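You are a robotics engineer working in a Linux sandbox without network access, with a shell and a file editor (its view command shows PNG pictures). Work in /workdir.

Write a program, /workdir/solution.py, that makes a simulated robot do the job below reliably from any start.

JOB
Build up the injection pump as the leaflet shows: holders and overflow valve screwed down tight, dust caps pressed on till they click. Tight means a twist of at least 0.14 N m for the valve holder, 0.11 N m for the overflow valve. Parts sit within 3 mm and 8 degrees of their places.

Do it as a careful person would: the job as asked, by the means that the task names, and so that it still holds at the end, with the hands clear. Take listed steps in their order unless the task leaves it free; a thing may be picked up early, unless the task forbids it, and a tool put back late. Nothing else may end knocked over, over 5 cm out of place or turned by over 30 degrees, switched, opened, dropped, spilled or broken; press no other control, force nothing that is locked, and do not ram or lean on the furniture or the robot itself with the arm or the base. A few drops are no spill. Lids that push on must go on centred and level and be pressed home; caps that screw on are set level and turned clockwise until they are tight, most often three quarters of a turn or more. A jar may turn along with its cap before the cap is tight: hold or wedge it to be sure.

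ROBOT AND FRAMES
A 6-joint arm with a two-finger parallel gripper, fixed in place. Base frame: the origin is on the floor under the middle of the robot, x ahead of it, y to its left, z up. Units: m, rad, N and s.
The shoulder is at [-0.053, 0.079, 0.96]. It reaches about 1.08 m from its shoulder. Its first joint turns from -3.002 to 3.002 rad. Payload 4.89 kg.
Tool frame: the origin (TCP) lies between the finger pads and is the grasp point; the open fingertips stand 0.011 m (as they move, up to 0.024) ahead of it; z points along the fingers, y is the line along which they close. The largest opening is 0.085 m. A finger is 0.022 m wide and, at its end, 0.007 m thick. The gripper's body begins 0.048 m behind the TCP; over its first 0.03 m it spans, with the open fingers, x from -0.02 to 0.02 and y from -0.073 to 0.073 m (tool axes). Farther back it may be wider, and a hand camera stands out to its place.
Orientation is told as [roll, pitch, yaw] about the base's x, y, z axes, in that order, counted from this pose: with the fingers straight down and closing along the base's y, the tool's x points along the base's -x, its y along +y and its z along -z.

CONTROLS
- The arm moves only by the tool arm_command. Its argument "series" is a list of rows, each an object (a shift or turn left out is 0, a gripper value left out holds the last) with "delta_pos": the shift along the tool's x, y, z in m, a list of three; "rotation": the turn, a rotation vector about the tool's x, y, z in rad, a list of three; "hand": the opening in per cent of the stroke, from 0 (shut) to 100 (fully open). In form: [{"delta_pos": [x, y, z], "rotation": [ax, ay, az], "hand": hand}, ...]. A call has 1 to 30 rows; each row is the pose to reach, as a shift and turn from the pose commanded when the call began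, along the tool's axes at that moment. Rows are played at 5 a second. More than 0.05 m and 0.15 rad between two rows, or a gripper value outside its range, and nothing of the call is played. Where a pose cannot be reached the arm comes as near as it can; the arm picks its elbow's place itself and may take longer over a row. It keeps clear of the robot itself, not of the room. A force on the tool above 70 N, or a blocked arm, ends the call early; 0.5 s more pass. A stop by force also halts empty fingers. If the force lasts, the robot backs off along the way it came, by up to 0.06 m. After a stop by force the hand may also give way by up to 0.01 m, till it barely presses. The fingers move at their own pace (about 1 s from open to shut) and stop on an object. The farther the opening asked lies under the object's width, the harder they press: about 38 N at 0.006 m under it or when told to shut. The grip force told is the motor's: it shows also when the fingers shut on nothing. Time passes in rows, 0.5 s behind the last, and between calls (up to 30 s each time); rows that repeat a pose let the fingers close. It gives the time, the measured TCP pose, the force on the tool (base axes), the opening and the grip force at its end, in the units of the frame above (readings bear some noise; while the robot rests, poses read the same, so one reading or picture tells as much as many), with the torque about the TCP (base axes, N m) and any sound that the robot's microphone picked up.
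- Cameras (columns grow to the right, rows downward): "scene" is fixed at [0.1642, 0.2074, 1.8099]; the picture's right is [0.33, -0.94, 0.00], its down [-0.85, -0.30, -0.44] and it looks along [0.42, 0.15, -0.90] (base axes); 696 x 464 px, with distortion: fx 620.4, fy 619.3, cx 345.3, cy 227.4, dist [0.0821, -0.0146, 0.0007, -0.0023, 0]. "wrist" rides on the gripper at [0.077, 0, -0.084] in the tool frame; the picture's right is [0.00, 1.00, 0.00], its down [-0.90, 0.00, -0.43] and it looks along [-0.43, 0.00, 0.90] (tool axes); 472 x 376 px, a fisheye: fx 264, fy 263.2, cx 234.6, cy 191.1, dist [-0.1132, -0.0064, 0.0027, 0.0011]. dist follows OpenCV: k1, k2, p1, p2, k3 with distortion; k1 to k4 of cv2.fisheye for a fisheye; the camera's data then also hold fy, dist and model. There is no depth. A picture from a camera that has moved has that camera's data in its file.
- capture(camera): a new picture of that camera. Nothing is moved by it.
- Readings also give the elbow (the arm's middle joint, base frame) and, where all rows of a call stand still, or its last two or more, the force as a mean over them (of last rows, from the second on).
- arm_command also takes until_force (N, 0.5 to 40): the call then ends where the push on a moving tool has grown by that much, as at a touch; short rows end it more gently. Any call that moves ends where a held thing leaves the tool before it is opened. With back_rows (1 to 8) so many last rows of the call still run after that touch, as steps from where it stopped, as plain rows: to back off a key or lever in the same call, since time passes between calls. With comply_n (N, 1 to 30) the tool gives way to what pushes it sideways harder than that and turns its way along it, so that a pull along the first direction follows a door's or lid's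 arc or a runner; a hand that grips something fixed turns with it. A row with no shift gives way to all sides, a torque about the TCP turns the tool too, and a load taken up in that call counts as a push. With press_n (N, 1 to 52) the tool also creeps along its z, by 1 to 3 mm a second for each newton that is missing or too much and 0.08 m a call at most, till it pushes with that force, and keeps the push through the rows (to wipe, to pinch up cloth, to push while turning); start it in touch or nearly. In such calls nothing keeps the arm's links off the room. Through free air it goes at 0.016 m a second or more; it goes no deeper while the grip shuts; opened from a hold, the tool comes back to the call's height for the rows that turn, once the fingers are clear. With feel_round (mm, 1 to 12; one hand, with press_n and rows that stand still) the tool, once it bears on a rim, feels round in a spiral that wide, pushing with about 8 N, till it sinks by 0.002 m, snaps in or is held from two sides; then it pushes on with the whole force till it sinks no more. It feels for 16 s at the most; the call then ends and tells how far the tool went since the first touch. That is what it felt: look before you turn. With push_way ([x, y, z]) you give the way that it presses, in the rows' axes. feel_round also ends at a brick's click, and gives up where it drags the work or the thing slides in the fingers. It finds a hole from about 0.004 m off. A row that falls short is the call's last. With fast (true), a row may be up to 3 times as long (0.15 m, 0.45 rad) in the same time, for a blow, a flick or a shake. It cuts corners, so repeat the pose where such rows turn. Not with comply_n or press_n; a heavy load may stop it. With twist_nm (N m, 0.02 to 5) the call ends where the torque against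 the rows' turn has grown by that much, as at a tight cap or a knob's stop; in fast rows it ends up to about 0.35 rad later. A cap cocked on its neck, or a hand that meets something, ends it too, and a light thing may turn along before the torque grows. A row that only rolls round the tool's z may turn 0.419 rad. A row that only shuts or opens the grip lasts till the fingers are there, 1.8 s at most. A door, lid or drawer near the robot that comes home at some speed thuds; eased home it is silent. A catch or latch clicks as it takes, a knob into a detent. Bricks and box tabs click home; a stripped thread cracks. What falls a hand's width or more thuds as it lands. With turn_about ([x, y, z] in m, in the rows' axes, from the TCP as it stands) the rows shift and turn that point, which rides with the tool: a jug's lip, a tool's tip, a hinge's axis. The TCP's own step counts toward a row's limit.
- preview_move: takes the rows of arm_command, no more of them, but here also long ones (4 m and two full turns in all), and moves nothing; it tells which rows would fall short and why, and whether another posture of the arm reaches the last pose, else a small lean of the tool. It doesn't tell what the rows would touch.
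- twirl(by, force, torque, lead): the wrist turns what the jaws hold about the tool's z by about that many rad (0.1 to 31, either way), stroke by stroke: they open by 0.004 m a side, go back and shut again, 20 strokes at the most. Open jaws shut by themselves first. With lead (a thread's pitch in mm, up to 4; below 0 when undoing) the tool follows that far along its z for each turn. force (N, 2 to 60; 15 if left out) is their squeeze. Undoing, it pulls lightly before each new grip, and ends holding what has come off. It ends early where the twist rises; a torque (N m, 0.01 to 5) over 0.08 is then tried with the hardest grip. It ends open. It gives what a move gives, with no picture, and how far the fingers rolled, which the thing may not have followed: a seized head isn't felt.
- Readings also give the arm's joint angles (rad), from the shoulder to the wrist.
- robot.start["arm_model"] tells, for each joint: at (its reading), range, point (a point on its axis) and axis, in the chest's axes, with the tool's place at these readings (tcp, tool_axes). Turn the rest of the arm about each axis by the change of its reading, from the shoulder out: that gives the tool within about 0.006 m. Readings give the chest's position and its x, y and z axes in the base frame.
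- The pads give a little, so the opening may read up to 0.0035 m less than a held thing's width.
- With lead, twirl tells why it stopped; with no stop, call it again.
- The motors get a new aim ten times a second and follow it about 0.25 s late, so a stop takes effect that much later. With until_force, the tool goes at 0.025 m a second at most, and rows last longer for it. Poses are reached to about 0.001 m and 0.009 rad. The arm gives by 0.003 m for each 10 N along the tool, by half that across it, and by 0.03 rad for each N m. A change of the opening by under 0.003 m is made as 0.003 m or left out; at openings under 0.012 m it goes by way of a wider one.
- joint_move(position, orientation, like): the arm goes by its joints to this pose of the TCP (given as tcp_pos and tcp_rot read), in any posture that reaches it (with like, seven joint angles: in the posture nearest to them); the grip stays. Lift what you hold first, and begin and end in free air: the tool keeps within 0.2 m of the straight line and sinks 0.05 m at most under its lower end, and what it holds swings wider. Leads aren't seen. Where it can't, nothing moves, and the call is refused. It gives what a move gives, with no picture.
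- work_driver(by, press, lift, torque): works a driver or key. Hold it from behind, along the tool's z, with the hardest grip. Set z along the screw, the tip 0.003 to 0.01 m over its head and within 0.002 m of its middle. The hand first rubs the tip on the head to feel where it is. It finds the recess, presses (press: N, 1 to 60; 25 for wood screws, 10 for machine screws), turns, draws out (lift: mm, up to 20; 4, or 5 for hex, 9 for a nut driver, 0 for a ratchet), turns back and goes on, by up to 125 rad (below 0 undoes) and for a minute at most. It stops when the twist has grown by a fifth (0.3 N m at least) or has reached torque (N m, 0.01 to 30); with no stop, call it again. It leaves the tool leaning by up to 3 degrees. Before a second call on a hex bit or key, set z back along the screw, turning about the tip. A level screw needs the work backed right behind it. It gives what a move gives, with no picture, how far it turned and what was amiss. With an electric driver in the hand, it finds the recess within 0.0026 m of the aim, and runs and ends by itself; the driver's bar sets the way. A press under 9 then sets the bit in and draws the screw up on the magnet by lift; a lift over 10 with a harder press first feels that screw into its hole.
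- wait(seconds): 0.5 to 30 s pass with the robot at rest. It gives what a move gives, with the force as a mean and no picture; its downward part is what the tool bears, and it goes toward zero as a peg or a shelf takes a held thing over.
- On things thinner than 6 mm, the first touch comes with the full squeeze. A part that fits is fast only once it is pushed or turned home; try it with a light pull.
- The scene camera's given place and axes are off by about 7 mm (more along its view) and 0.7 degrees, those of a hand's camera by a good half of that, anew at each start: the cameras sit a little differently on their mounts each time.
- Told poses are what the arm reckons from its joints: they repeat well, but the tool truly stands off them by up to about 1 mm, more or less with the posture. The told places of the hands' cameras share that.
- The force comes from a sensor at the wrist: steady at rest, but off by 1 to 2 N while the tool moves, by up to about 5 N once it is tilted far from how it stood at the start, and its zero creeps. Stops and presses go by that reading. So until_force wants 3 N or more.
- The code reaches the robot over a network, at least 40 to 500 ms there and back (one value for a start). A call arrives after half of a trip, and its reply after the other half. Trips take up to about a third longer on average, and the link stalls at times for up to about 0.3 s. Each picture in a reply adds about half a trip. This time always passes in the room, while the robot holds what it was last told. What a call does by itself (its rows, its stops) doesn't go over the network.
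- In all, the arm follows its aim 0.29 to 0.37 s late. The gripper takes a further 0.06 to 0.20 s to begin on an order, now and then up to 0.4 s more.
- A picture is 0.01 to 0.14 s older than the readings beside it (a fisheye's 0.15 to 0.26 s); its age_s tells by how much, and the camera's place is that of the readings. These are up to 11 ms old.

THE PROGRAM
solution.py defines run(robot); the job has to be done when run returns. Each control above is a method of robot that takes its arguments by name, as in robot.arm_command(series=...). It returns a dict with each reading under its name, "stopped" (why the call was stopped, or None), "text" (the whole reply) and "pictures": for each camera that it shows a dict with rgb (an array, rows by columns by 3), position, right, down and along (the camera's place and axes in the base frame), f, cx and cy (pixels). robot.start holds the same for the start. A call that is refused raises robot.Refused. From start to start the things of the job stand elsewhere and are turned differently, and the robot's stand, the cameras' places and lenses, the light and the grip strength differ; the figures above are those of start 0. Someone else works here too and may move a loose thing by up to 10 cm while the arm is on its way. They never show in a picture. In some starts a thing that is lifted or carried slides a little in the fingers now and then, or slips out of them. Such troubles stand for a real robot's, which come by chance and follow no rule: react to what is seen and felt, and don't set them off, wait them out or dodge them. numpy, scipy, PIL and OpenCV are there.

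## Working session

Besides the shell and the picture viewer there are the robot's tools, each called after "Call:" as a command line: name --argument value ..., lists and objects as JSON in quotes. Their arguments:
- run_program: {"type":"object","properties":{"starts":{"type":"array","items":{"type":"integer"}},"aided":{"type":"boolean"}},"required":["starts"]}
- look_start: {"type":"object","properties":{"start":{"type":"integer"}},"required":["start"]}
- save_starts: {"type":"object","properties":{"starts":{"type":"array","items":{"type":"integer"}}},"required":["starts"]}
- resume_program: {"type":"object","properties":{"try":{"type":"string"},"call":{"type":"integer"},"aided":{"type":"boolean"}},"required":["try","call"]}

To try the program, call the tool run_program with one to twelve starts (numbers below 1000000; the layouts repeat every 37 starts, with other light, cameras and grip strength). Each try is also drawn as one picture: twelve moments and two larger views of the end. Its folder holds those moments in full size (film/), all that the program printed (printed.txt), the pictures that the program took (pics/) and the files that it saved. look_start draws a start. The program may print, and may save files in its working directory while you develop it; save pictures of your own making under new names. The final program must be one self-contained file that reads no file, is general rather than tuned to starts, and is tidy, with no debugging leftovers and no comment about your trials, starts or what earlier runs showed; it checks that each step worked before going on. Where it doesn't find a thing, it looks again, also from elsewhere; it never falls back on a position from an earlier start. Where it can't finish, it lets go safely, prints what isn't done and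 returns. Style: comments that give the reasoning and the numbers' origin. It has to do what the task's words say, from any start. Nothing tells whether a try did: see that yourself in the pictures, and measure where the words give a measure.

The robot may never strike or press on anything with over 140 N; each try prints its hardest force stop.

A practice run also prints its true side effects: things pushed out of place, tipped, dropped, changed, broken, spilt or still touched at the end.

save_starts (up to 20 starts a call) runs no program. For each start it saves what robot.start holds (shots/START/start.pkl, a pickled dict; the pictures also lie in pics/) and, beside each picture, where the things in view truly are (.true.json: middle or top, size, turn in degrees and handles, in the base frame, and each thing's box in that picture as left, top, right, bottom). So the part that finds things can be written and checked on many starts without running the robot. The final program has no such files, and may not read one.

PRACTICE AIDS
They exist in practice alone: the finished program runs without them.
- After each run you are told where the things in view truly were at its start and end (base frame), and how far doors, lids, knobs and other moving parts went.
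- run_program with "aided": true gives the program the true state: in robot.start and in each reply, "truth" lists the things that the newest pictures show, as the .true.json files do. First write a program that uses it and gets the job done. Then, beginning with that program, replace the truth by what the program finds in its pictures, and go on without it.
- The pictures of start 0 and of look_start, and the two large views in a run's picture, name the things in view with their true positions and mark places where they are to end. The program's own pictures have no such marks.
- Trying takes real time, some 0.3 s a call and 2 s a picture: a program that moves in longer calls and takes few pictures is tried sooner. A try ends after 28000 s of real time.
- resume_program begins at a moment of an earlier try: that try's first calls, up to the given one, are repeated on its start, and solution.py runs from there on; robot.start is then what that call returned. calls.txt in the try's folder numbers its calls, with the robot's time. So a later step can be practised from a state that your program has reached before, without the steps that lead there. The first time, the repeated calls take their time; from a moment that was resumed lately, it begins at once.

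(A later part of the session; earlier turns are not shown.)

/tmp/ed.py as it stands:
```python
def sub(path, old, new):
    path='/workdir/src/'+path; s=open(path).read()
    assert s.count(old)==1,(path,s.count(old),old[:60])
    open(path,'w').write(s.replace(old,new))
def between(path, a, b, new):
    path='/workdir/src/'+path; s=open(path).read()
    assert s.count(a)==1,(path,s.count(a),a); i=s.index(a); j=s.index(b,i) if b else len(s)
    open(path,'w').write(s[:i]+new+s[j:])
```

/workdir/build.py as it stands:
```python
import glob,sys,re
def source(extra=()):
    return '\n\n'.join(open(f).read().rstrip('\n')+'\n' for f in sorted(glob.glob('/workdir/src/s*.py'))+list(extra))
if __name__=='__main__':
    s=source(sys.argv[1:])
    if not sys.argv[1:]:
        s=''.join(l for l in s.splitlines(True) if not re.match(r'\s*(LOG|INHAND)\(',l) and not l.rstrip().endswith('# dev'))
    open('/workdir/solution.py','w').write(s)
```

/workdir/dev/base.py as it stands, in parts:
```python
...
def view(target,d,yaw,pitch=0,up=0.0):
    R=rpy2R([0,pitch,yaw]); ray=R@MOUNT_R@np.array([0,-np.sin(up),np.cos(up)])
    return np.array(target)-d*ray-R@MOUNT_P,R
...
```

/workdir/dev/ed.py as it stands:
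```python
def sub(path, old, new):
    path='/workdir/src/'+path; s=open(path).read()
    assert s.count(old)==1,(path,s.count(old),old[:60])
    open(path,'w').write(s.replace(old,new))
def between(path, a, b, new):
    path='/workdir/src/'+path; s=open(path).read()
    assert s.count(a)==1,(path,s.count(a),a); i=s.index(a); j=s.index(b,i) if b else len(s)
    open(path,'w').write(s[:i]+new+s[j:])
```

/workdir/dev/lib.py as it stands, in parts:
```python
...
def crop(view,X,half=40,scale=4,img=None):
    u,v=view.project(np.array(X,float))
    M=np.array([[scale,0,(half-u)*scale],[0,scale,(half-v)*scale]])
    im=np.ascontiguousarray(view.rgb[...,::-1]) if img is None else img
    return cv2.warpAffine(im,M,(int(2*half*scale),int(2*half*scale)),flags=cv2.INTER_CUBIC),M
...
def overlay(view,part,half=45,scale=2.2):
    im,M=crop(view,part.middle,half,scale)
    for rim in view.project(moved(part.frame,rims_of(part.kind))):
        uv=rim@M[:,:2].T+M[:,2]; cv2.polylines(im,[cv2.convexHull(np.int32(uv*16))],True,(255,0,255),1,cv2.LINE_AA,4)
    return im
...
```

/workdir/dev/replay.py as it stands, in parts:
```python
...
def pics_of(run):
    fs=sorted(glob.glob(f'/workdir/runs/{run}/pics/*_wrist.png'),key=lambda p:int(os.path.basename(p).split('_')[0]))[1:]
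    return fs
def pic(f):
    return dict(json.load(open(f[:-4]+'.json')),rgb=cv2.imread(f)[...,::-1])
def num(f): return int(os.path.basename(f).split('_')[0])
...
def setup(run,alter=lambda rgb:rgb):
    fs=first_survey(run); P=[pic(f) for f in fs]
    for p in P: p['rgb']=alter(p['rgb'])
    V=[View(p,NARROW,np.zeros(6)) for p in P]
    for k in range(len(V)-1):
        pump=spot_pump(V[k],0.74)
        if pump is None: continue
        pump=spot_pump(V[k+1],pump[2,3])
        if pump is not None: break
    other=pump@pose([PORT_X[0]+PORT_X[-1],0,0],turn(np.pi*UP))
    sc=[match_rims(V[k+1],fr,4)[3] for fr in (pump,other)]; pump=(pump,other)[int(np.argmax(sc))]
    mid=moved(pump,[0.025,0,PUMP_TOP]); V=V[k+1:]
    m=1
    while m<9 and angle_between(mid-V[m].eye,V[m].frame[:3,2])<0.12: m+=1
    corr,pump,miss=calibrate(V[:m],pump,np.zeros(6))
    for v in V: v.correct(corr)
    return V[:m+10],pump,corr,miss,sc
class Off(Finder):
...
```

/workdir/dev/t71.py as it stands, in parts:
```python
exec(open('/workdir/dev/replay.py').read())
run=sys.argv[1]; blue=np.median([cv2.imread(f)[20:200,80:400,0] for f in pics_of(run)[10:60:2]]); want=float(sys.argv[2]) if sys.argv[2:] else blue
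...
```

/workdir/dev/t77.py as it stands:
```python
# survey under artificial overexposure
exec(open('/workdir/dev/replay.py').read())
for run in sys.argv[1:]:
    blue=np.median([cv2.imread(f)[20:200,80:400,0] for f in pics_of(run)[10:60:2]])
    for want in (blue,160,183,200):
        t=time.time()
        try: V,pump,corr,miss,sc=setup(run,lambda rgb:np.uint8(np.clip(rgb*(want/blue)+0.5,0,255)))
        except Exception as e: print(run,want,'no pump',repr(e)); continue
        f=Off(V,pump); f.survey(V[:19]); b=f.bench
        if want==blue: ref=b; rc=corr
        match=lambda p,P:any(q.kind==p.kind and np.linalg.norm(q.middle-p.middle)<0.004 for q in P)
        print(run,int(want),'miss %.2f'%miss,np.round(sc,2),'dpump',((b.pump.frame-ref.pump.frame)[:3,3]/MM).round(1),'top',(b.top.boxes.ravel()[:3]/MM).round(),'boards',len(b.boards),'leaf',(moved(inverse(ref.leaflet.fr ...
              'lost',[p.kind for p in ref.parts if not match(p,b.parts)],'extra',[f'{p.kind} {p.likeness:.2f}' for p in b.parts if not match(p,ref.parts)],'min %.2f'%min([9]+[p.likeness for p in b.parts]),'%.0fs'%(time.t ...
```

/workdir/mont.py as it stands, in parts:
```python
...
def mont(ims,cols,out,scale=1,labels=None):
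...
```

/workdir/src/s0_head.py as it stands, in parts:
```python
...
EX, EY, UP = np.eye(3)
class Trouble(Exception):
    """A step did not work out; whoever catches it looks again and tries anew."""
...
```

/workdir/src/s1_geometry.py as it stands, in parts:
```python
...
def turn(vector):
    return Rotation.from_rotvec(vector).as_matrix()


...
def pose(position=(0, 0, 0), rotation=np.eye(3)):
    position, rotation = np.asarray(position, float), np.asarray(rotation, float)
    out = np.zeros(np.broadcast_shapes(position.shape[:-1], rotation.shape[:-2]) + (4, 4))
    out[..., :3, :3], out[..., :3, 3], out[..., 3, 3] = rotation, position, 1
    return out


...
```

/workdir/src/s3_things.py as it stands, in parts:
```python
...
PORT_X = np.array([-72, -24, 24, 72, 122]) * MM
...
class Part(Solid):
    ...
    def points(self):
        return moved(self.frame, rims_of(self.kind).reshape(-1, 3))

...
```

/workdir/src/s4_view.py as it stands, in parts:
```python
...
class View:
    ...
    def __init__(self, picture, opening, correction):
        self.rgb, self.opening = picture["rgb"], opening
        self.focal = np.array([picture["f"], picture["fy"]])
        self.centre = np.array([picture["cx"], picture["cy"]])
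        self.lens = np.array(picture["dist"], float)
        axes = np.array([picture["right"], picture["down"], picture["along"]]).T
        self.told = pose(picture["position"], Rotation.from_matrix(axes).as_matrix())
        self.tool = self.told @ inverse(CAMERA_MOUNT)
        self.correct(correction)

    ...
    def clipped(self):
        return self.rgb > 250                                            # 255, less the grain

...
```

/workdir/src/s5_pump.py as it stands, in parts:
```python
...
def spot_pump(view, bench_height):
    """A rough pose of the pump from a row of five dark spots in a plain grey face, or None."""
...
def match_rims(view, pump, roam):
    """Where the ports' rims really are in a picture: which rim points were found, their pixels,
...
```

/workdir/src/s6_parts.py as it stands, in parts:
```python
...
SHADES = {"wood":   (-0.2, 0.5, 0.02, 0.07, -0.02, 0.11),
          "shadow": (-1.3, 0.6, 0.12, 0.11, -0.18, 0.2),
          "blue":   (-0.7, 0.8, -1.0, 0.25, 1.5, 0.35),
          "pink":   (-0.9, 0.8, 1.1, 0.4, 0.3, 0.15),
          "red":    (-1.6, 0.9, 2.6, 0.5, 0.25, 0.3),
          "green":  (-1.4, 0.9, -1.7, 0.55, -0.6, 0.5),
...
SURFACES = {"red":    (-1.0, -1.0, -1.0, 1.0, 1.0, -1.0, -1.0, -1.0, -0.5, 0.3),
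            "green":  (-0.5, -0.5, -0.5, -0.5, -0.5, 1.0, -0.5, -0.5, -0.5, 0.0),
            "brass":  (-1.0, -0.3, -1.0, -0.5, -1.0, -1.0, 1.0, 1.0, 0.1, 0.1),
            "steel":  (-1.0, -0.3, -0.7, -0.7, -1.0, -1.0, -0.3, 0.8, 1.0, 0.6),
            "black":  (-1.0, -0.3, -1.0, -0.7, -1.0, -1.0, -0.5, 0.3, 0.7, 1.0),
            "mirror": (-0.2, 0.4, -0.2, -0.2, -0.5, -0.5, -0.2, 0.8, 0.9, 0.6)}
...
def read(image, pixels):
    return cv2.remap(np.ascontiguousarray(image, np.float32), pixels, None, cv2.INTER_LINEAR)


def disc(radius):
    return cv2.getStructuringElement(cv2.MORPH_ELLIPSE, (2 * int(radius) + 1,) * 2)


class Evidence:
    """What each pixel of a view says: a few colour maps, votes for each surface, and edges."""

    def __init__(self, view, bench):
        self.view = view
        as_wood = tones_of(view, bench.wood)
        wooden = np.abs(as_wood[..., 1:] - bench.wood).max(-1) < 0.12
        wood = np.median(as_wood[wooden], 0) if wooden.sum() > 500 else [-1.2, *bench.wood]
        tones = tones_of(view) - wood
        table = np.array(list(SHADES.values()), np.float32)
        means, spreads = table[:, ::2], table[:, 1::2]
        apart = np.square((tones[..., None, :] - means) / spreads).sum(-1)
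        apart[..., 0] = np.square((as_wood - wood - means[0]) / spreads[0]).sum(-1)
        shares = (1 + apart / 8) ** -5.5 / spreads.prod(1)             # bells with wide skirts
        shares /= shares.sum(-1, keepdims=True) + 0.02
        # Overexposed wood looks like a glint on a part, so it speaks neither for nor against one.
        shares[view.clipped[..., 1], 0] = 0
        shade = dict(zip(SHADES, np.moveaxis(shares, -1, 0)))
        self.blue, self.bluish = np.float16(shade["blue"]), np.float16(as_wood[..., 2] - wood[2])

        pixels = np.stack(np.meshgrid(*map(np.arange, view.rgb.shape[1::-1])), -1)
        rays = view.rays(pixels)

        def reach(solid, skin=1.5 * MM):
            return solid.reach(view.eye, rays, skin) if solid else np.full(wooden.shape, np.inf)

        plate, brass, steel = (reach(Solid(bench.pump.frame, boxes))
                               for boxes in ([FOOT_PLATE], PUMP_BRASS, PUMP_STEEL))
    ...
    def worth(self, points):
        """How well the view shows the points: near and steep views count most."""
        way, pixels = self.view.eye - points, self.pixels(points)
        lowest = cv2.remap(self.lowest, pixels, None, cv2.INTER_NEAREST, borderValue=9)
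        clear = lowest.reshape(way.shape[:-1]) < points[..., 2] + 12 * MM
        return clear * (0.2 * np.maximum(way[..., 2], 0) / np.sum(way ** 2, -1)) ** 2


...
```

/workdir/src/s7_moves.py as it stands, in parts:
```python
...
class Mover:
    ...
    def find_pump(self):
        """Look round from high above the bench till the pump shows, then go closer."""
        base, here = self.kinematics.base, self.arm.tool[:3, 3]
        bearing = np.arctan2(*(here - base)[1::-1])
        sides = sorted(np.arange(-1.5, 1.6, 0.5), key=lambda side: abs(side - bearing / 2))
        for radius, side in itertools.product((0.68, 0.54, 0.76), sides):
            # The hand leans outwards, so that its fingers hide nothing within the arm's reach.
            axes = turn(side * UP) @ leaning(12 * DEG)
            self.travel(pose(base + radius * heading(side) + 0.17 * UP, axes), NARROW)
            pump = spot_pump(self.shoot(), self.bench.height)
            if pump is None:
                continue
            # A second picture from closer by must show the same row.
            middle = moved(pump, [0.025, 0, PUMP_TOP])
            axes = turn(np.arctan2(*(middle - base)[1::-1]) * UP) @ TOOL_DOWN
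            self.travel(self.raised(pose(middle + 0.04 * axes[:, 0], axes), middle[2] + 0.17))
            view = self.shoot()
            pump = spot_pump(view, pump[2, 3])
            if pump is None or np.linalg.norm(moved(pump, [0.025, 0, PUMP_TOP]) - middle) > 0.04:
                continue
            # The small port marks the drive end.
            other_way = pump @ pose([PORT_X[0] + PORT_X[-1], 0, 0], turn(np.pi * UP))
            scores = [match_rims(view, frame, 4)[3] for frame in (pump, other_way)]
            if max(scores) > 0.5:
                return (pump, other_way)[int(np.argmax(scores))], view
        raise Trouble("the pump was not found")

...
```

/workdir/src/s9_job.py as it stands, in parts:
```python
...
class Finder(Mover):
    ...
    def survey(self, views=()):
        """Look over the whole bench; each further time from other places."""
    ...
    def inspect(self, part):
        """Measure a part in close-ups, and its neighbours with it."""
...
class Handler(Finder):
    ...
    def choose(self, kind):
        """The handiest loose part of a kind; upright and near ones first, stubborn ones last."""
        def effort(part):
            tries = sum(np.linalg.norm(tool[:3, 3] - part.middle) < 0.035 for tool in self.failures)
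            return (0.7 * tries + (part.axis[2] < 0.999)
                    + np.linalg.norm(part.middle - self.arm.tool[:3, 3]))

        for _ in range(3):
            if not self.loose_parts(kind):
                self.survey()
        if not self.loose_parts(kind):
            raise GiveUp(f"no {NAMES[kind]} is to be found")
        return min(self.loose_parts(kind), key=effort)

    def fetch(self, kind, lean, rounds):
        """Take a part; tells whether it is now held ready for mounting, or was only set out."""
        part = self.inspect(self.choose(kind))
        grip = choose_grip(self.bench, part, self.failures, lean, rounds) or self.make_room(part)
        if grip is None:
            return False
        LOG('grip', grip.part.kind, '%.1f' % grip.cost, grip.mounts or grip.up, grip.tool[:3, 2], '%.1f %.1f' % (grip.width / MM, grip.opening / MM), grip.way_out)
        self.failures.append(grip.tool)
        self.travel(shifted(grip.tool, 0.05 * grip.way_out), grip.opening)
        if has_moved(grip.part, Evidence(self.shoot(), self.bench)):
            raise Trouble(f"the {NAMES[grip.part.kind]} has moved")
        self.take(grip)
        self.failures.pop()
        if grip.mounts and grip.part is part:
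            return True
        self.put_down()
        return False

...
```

```bash
cd /workdir && export OMP_NUM_THREADS=1 OPENBLAS_NUM_THREADS=1 && python3 - <<'EOF'
exec(open('dev/ed.py').read())
sub('s6_parts.py','''        # Overexposed wood looks like a glint on a part, so it speaks neither for nor against one.
        shares[view.clipped[..., 1], 0] = 0
        shade = dict(zip(SHADES, np.moveaxis(shares, -1, 0)))
''','''        shade = dict(zip(SHADES, np.moveaxis(shares, -1, 0)))
        weigh_highlights(view, shade)
''')
sub('s6_parts.py','''class Evidence:''','''def weigh_highlights(view, shade):
    """Overexposed wood looks like a highlight on a part. So such pixels do not speak against a
    part, nor for one where all round them is nearly white; but amid brass they are its glint."""
    burnt = view.clipped[..., 1]
    glare = burnt & (cv2.medianBlur(view.rgb.min(-1), 61) > 205)       # twice a part's width
    glint = burnt & (cv2.morphologyEx(np.uint8(shade["yellow"] > 0.8), cv2.MORPH_CLOSE, disc(15)) > 0)
    shade["wood"][burnt] = 0
    for share in shade.values():
        share[glare | glint] = 0
    shade["glint"][glint] = 1


class Evidence:''')
between('s7_moves.py','            # The small port marks the drive end.','        raise Trouble("the pump was not found")',
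'''            # The row is spaced so evenly that it may be read backwards, but the pump's front is
            # the side from which it is worked on.
            if (base - middle) @ pump[:3, 1] > 0:
                pump = pump @ pose([PORT_X[0] + PORT_X[-1], 0, 0], turn(np.pi * UP))
            if match_rims(view, pump, 4)[3] > 0.4:
                return pump, view
''')
s=open('dev/replay.py').read()
s=s.replace("pump=(pump,other)[int(np.argmax(sc))]","pump=(pump,other)[int(pump[:3,3]@pump[:3,1]<0)]")
open('dev/replay.py','w').write(s)
s=open('dev/t77.py').read()
s=s.replace("(blue,160,183,200)","[blue]+[w for w in (160,183,200) if w>blue]").replace("'min %.2f'%min([9]+[p.likeness for p in b.parts])","'low',[f'{p.kind[0]}{p.likeness:.2f}' for p in sorted(b.parts,key=lambda p:p.likeness) if match(p,ref.parts)][:2]")
s=s.replace("'lost',[p.kind for p in ref.parts if not match(p,b.parts)],'extra',[f'{p.kind} {p.likeness:.2f}' for p in b.parts if not match(p,ref.parts)]","'lost',''.join(p.kind[0] for p in ref.parts if not match(p,b.parts)),'extra',[f'{p.kind[0]}{p.likeness:.2f}' for p in b.parts if not match(p,ref.parts)][:4]").replace("'miss %.2f'%miss,np.round(sc,2),","")
open('dev/t77.py','w').write(s)
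EOF
(timeout 570 python3 dev/t77.py 022_start109 022_start112 022_start113 023_start127 > v/a.txt 2>&1 & timeout 570 python3 dev/t77.py 022_start118 022_start122 023_start129 023_start144 > v/b.txt 2>&1; wait); cat v/a.txt v/b.txt | cut -c1-200
```

```text
022_start109 108 dpump [0. 0. 0.] top [-592.  608. -271.] boards 2 leaf [0. 0.] 17 lost  extra [] low ['h0.49', 'h0.50'] 20s
022_start109 160 dpump [ 0.   0.  -0.1] top [-590.  610. -272.] boards 2 leaf [-6.  0.] 17 lost  extra [] low ['h0.37', 'h0.38'] 22s
022_start109 183 dpump [ 0.   0.  -0.1] top [-589.  611. -268.] boards 2 leaf [-4. -1.] 16 lost hh extra ['v0.57'] low ['o0.60', 'h0.64'] 34s
022_start109 200 dpump [-0.   0.  -0.2] top [-592.  608. -269.] boards 2 leaf [10. -1.] 15 lost hhv extra ['v0.56'] low ['o0.59', 's0.63'] 37s
022_start112 119 dpump [0. 0. 0.] top [-590.  610. -272.] boards 2 leaf [0. 0.] 17 lost  extra [] low ['h0.46', 'h0.55'] 25s
022_start112 160 dpump [-0. -0.  0.] top [-589.  611. -269.] boards 2 leaf [-0. -0.] 17 lost  extra [] low ['h0.39', 'o0.61'] 27s
022_start112 183 dpump [ 0. -0. -0.] top [-589.  611. -269.] boards 2 leaf [-0. -2.] 18 lost h extra ['h0.38', 'v0.61'] low ['h0.61', 'o0.61'] 30s
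022_start112 200 dpump [ 0.  -0.  -0.1] top [-593.  607. -269.] boards 2 leaf [-31.  -1.] 16 lost h extra [] low ['o0.56', 'h0.59'] 37s
022_start113 106 dpump [0. 0. 0.] top [-590.  610. -271.] boards 2 leaf [0. 0.] 17 lost  extra [] low ['o0.56', 'v0.65'] 21s
022_start113 160 dpump [0. 0. 0.] top [-589.  611. -269.] boards 2 leaf [ 6. -0.] 17 lost  extra [] low ['o0.60', 'v0.71'] 27s
022_start113 183 dpump [ 0.   0.  -0.1] top [-589.  611. -268.] boards 2 leaf [-3. -2.] 18 lost  extra ['v0.71'] low ['o0.62', 'v0.64'] 35s
022_start113 200 dpump [ 0.   0.  -0.1] top [-592.  608. -271.] boards 2 leaf [-193.    1.] 19 lost ovv extra ['o0.56', 'o0.64', 'o0.57', 'v0.57'] low ['v0.51', 'h0.69'] 42s
023_start127 183 dpump [0. 0. 0.] top [-590.  610. -269.] boards 2 leaf [0. 0.] 17 lost  extra [] low ['h0.58', 'o0.62'] 22s
023_start127 200 dpump [-0. -0. -0.] top [-583.  617. -268.] boards 2 leaf [-0. -3.] 19 lost v extra ['o0.65', 'o0.61', 'v0.64'] low ['h0.61', 'v0.63'] 28s
022_start118 99 dpump [0. 0. 0.] top [-593.  607. -269.] boards 2 leaf [0. 0.] 17 lost  extra [] low ['h0.45', 'o0.55'] 42s
022_start118 160 dpump [ 0.2 -0.1  0. ] top [-593.  607. -272.] boards 2 leaf [8. 0.] 17 lost hoovvvv extra ['h0.38', 'o0.66', 'v0.71', 'v0.56'] low ['c0.60', 'c0.62'] 44s
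022_start118 183 dpump [ 2.7 -3.4 -9.4] top [-590.  610. -269.] boards 2 leaf [-119.    7.] 18 lost hhccccssssoovvvvv extra ['h0.83', 'h0.67', 'h0.38', 'h0.36'] low [] 42s
022_start118 200 dpump [ 2.8 -3.4 -9.4] top [-589.  611. -328.] boards 0 leaf [192.  36.] 18 lost hhccccssssoovvvvv extra ['h0.82', 'h0.67', 'h0.40', 'h0.35'] low [] 40s
022_start122 136 dpump [0. 0. 0.] top [-590.  610. -272.] boards 2 leaf [0. 0.] 17 lost  extra [] low ['h0.61', 'v0.61'] 19s
022_start122 160 dpump [ 0.   0.  -0.1] top [-589.  611. -271.] boards 2 leaf [1. 1.] 17 lost  extra [] low ['v0.60', 'h0.62'] 19s
022_start122 183 dpump [ 0.   0.  -0.1] top [-590.  610. -271.] boards 2 leaf [ 3. -2.] 17 lost v extra ['v0.65'] low ['v0.58', 'h0.63'] 28s
022_start122 200 dpump [ 0.   0.  -0.1] top [-593.  607. -272.] boards 2 leaf [14. -2.] 17 lost v extra ['v0.49'] low ['v0.57', 'h0.64'] 29s
023_start129 96 dpump [0. 0. 0.] top [-590.  610. -268.] boards 2 leaf [-0.  0.] 17 lost  extra [] low ['v0.40', 'h0.55'] 19s
023_start129 160 dpump [0. 0. 0.] top [-590.  610. -269.] boards 2 leaf [8. 1.] 17 lost v extra ['v0.45'] low ['h0.60', 'o0.71'] 33s
023_start129 183 dpump [ 0.   0.  -0.1] top [-589.  611. -268.] boards 2 leaf [49. -1.] 17 lost v extra ['v0.38'] low ['h0.61', 'c0.69'] 31s
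023_start129 200 dpump [ 0.1 -0.  -0.2] top [-589.  611. -268.] boards 2 leaf [106.   1.] 18 lost v extra ['o0.57', 'v0.45'] low ['h0.57', 'c0.58'] 35s
023_start144 112 dpump [0. 0. 0.] top [-593.  607. -272.] boards 2 leaf [0. 0.] 17 lost  extra [] low ['h0.61', 'o0.62'] 16s
023_start144 160 dpump [-0.   0.  -0.1] top [-593.  607. -269.] boards 2 leaf [-0. -1.] 17 lost  extra [] low ['v0.61', 'o0.68'] 19s
023_start144 183 dpump [-0.   0.  -0.2] top [-592.  608. -269.] boards 2 leaf [18. -5.] 17 lost  extra [] low ['v0.53', 'c0.59'] 22s
023_start144 200 dpump [ 0.   0.  -0.2] top [-592.  608. -323.] boards 2 leaf [96.  1.] 17 lost v extra ['v0.53'] low ['c0.37', 'c0.42'] 31s
```

```bash
cd /workdir && export OMP_NUM_THREADS=1 OPENBLAS_NUM_THREADS=1 && cat > dev/t78.py <<'EOF'
exec(open('/workdir/dev/replay.py').read())
for f in pics_of('022_start118')[:7]: p=pic(f); print(num(f),p['position'],p['along'])
ims=[]
for run,n in (('022_start109',2),('022_start112',1),('023_start129',1)):
    blue=np.median([cv2.imread(f)[20:200,80:400,0] for f in pics_of(run)[10:60:2]])
    V,pump,corr,miss,sc=setup(run,lambda rgb:np.uint8(np.clip(rgb*(140/blue)+0.5,0,255)))
    f=Off(V,pump); f.survey(V); b=f.bench
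    for p in sorted(b.parts,key=lambda p:p.likeness)[:n]:
        X=p.middle; print(run,p.kind,X,p.axis,p.likeness); mark='brass' if p.kind=='holder' else 'steel'
        E=sorted([Evidence(v,b) for v in V],key=lambda e:-e.worth(p.points()).mean())[:3]
        for e in E:
            v=e.view; h=int(10/np.linalg.norm(v.eye-X)); s=96/h
            if e is E[0]: ims.append(overlay(v,p,h,s))
            ims.append(crop(v,X,h,s)[0])
            vo=np.uint8(np.clip(np.float32(e.votes[...,list(SURFACES).index(mark)])*127+128,0,255))
            ims.append(crop(v,X,h,s,np.repeat(vo[...,None],3,2))[0])
mont(ims,7,'v/m.png')
EOF
python3 dev/t78.py
```

```text
2 [0.5743, -0.2815, 1.1971] [0.5346, -0.2931, -0.7926]
5 [0.43, -0.5523, 1.0888] [0.2404, -0.3545, -0.9036]
7 [0.6451, 0.0005, 1.196] [0.6049, 0.0002, -0.7962]
11 [0.376, -0.4933, 1.1973] [0.3309, -0.5087, -0.7948]
13 [0.4055, -0.5398, 1.1187] [0.2285, -0.3683, -0.9012]
16 [0.4032, -0.5272, 0.9762] [0.394, -0.663, -0.6366]
18 [0.4342, -0.5805, 1.0129] [0.2179, -0.3689, -0.9036]
022_start109 holder [ 0.6175 -0.2063  0.762 ] [ 0.8637 -0.5041  0.    ] 0.3781676704779142
022_start109 holder [ 0.7161 -0.1492  0.7617] [0.9997 0.025  0.    ] 0.3975719472053812
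022_start112 holder [0.5715 0.0203 0.7619] [ 0.3794 -0.9252  0.    ] 0.40627597664571696
023_start129 valve [0.644  0.5826 0.765 ] [-0.06    0.      0.9982] 0.41278614519139034
```

View /workdir/v/m.png

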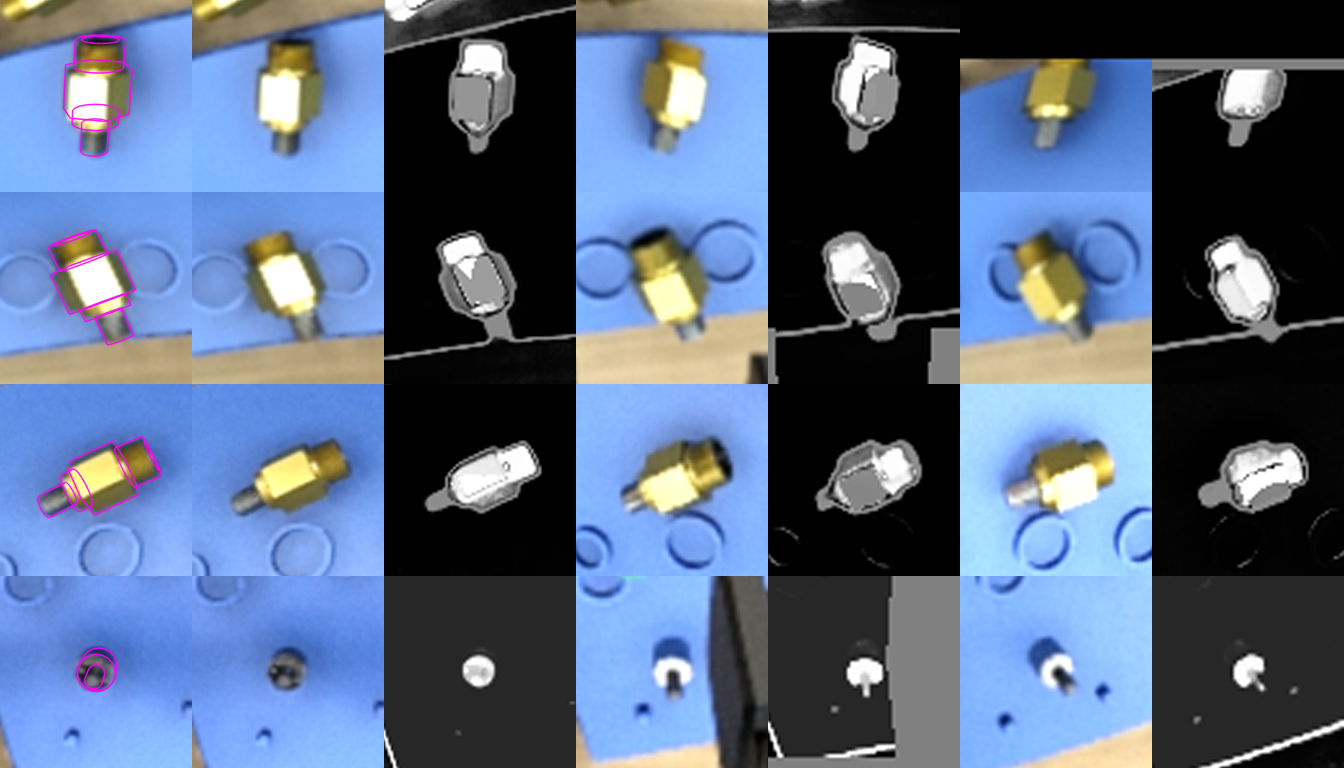

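```bash
cd /workdir && export OMP_NUM_THREADS=1 OPENBLAS_NUM_THREADS=1 && python3 - <<'EOF'
exec(open('dev/ed.py').read())
between('s6_parts.py','def weigh_highlights','class Evidence:',
'''def weigh_highlights(view, shade):
    """Overexposed wood looks like a highlight on a part. So such pixels do not speak against a
    part, nor for one where all round them is nearly white; but a spot on brass is its glint."""
    burnt, size = view.clipped[..., 1], 61       # pixels: twice a highlight's width in a close-up
    glare = burnt & (cv2.medianBlur(view.rgb.min(-1), size) > 205)
    spots = cv2.connectedComponents(np.uint8(burnt))[1]
    by_brass = burnt & (cv2.dilate(cv2.blur(shade["yellow"], (3, 3)), disc(4)) > 0.8)
    glint = np.isin(spots, spots[by_brass]) & (np.bincount(spots.flat)[spots] < size ** 2 / 2)
    shade["wood"][burnt] = 0
    for share in shade.values():
        share[glare | glint] = 0
    shade["glint"][glint] = 1


''')
sub('s9_job.py','''        """The handiest loose part of a kind; upright and near ones first, stubborn ones last."""
''','''        """The handiest loose part of a kind: upright and near ones first, doubtful and stubborn
        ones last."""
''')
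sub('s9_job.py','''            return (0.7 * tries + (part.axis[2] < 0.999)
''','''            return (0.7 * tries + (part.axis[2] < 0.999) + 3 * max(0.7 - part.likeness, 0)
''')
sub('s9_job.py','''        part = self.inspect(self.choose(kind))
''','''        part = self.choose(kind)
        self.failures.append(pose(part.middle))
        part = self.inspect(part)
        self.failures.pop()
''')
s=open('dev/replay.py').read()
a=s.index("    for k in range(len(V)-1):"); b=s.index("    other=pump@")
s=s[:a]+"    k=max(i for i in range(8) if V[i].eye[2]>1.17); pump=spot_pump(V[k+1],0.74)\n"+s[b:]
open('dev/replay.py','w').write(s)
EOF
(timeout 570 python3 dev/t77.py 022_start109 022_start112 022_start113 023_start127 > v/a.txt 2>&1 & timeout 570 python3 dev/t77.py 022_start118 022_start122 023_start129 023_start144 > v/b.txt 2>&1; wait); cat v/a.txt v/b.txt | sed 's/dpump.*top//' | cut -c1-160
```

```text
022_start109 108  [-592.  608. -271.] boards 2 leaf [-0.  0.] 17 lost  extra [] low ['h0.49', 'h0.50'] 15s
022_start109 160  [-589.  611. -271.] boards 2 leaf [-6.  0.] 17 lost  extra [] low ['h0.56', 'h0.57'] 18s
022_start109 183  [-589.  611. -268.] boards 2 leaf [-4. -1.] 18 lost  extra ['v0.57'] low ['h0.58', 'h0.58'] 26s
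022_start109 200  [-592.  608. -268.] boards 2 leaf [10. -1.] 17 lost v extra ['v0.56'] low ['h0.48', 'h0.51'] 28s
022_start112 119  [-589.  611. -271.] boards 2 leaf [0. 0.] 17 lost  extra [] low ['h0.50', 'o0.58'] 19s
022_start112 160  [-590.  610. -268.] boards 2 leaf [-0. -0.] 17 lost  extra [] low ['h0.54', 'o0.61'] 24s
022_start112 183  [-590.  610. -269.] boards 2 leaf [-0. -2.] 18 lost  extra ['v0.61'] low ['h0.41', 'h0.45'] 29s
022_start112 200  [-593.  607. -269.] boards 2 leaf [-31.  -1.] 17 lost  extra [] low ['h0.40', 'h0.43'] 35s
022_start113 106  [-589.  611. -271.] boards 2 leaf [0. 0.] 17 lost  extra [] low ['o0.56', 'v0.65'] 23s
022_start113 160  [-589.  611. -268.] boards 2 leaf [ 6. -0.] 17 lost  extra [] low ['o0.60', 'v0.71'] 29s
022_start113 183  [-589.  611. -268.] boards 2 leaf [-3. -2.] 18 lost  extra ['v0.71'] low ['h0.57', 'o0.62'] 34s
022_start113 200  [-592.  608. -271.] boards 2 leaf [-193.    1.] 19 lost ovv extra ['o0.56', 'o0.64', 'o0.57', 'v0.57'] low ['v0.51', 'h0.54'] 45s
023_start127 183  [-590.  610. -268.] boards 2 leaf [ 0. -0.] 17 lost  extra [] low ['o0.62', 'v0.69'] 23s
023_start127 200  [-583.  617. -268.] boards 2 leaf [-0. -3.] 19 lost v extra ['o0.65', 'o0.61', 'v0.64'] low ['v0.63', 'o0.66'] 28s
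022_start118 99  [-589.  611. -271.] boards 2 leaf [-0. -0.] 17 lost  extra [] low ['h0.52', 'o0.52'] 20s
022_start118 160  [-586.  614. -268.] boards 2 leaf [4. 1.] 18 lost  extra ['v0.64'] low ['o0.57', 'h0.59'] 35s
022_start118 183  [-589.  611. -268.] boards 2 leaf [-126.    2.] 18 lost v extra ['o0.55', 'v0.52'] low ['h0.47', 'h0.53'] 34s
022_start118 200  [-590.  610. -329.] boards 0 leaf [185.  32.] 18 lost hhcovv extra ['h0.50', 'h0.39', 'o0.64', 'o0.64'] low ['s0.41', 's0.49'] 33s
022_start122 136  [-590.  610. -272.] boards 2 leaf [0. 0.] 17 lost  extra [] low ['v0.61', 'h0.62'] 18s
022_start122 160  [-589.  611. -272.] boards 2 leaf [1. 1.] 17 lost  extra [] low ['v0.60', 'h0.65'] 19s
022_start122 183  [-590.  610. -271.] boards 2 leaf [ 3. -2.] 17 lost v extra ['v0.65'] low ['h0.57', 'v0.58'] 27s
022_start122 200  [-592.  608. -272.] boards 2 leaf [14. -2.] 17 lost v extra ['v0.49'] low ['h0.57', 'v0.57'] 31s
023_start129 96  [-589.  611. -268.] boards 2 leaf [-0.  0.] 17 lost  extra [] low ['v0.40', 'h0.56'] 21s
023_start129 160  [-589.  611. -268.] boards 2 leaf [8. 1.] 17 lost v extra ['v0.45'] low ['h0.66', 'o0.71'] 31s
023_start129 183  [-589.  611. -268.] boards 2 leaf [49. -1.] 17 lost v extra ['v0.38'] low ['h0.56', 'c0.69'] 33s
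023_start129 200  [-589.  611. -268.] boards 2 leaf [106.   1.] 17 lost hv extra ['o0.57', 'v0.45'] low ['c0.58', 'h0.68'] 39s
023_start144 112  [-592.  608. -271.] boards 2 leaf [0. 0.] 17 lost  extra [] low ['h0.61', 'o0.62'] 17s
023_start144 160  [-592.  608. -268.] boards 2 leaf [-0. -1.] 17 lost  extra [] low ['v0.61', 'h0.65'] 18s
023_start144 183  [-593.  607. -269.] boards 2 leaf [18. -5.] 17 lost  extra [] low ['v0.53', 'h0.56'] 26s
023_start144 200  [-592.  608. -322.] boards 2 leaf [96.  1.] 17 lost v extra ['v0.53'] low ['c0.37', 'c0.42'] 39s
```

```bash
cd /workdir && export OMP_NUM_THREADS=1 OPENBLAS_NUM_THREADS=1 && (timeout 570 python3 dev/t38.py 021 0 > v/a.txt 2>&1 & timeout 570 python3 dev/t38.py 021 1 > v/b.txt 2>&1; wait); cat v/a.txt v/b.txt | grep -v "survey 17 17" | cut -c1-220 | head -50
```

```text
021_start100 25 inspections
021_start103 29 inspections
021_start105 24 inspections
021_start108 28 inspections
021_start131 28 inspections
021_start157 28 inspections
021_start101 29 inspections
021_start104 32 inspections
021_start106 29 inspections
021_start126 29 inspections
021_start156 25 inspections
021_start99 32 inspections
```

```bash
cd /workdir && python3 build.py && python3 dev/lint.py && awk 'length>100' solution.py; python3 build.py dev/rec2.py
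```

```text
unused globals ['run']
unused methods []
unused attrs set()
unknown self attrs set()
2216 lines
```

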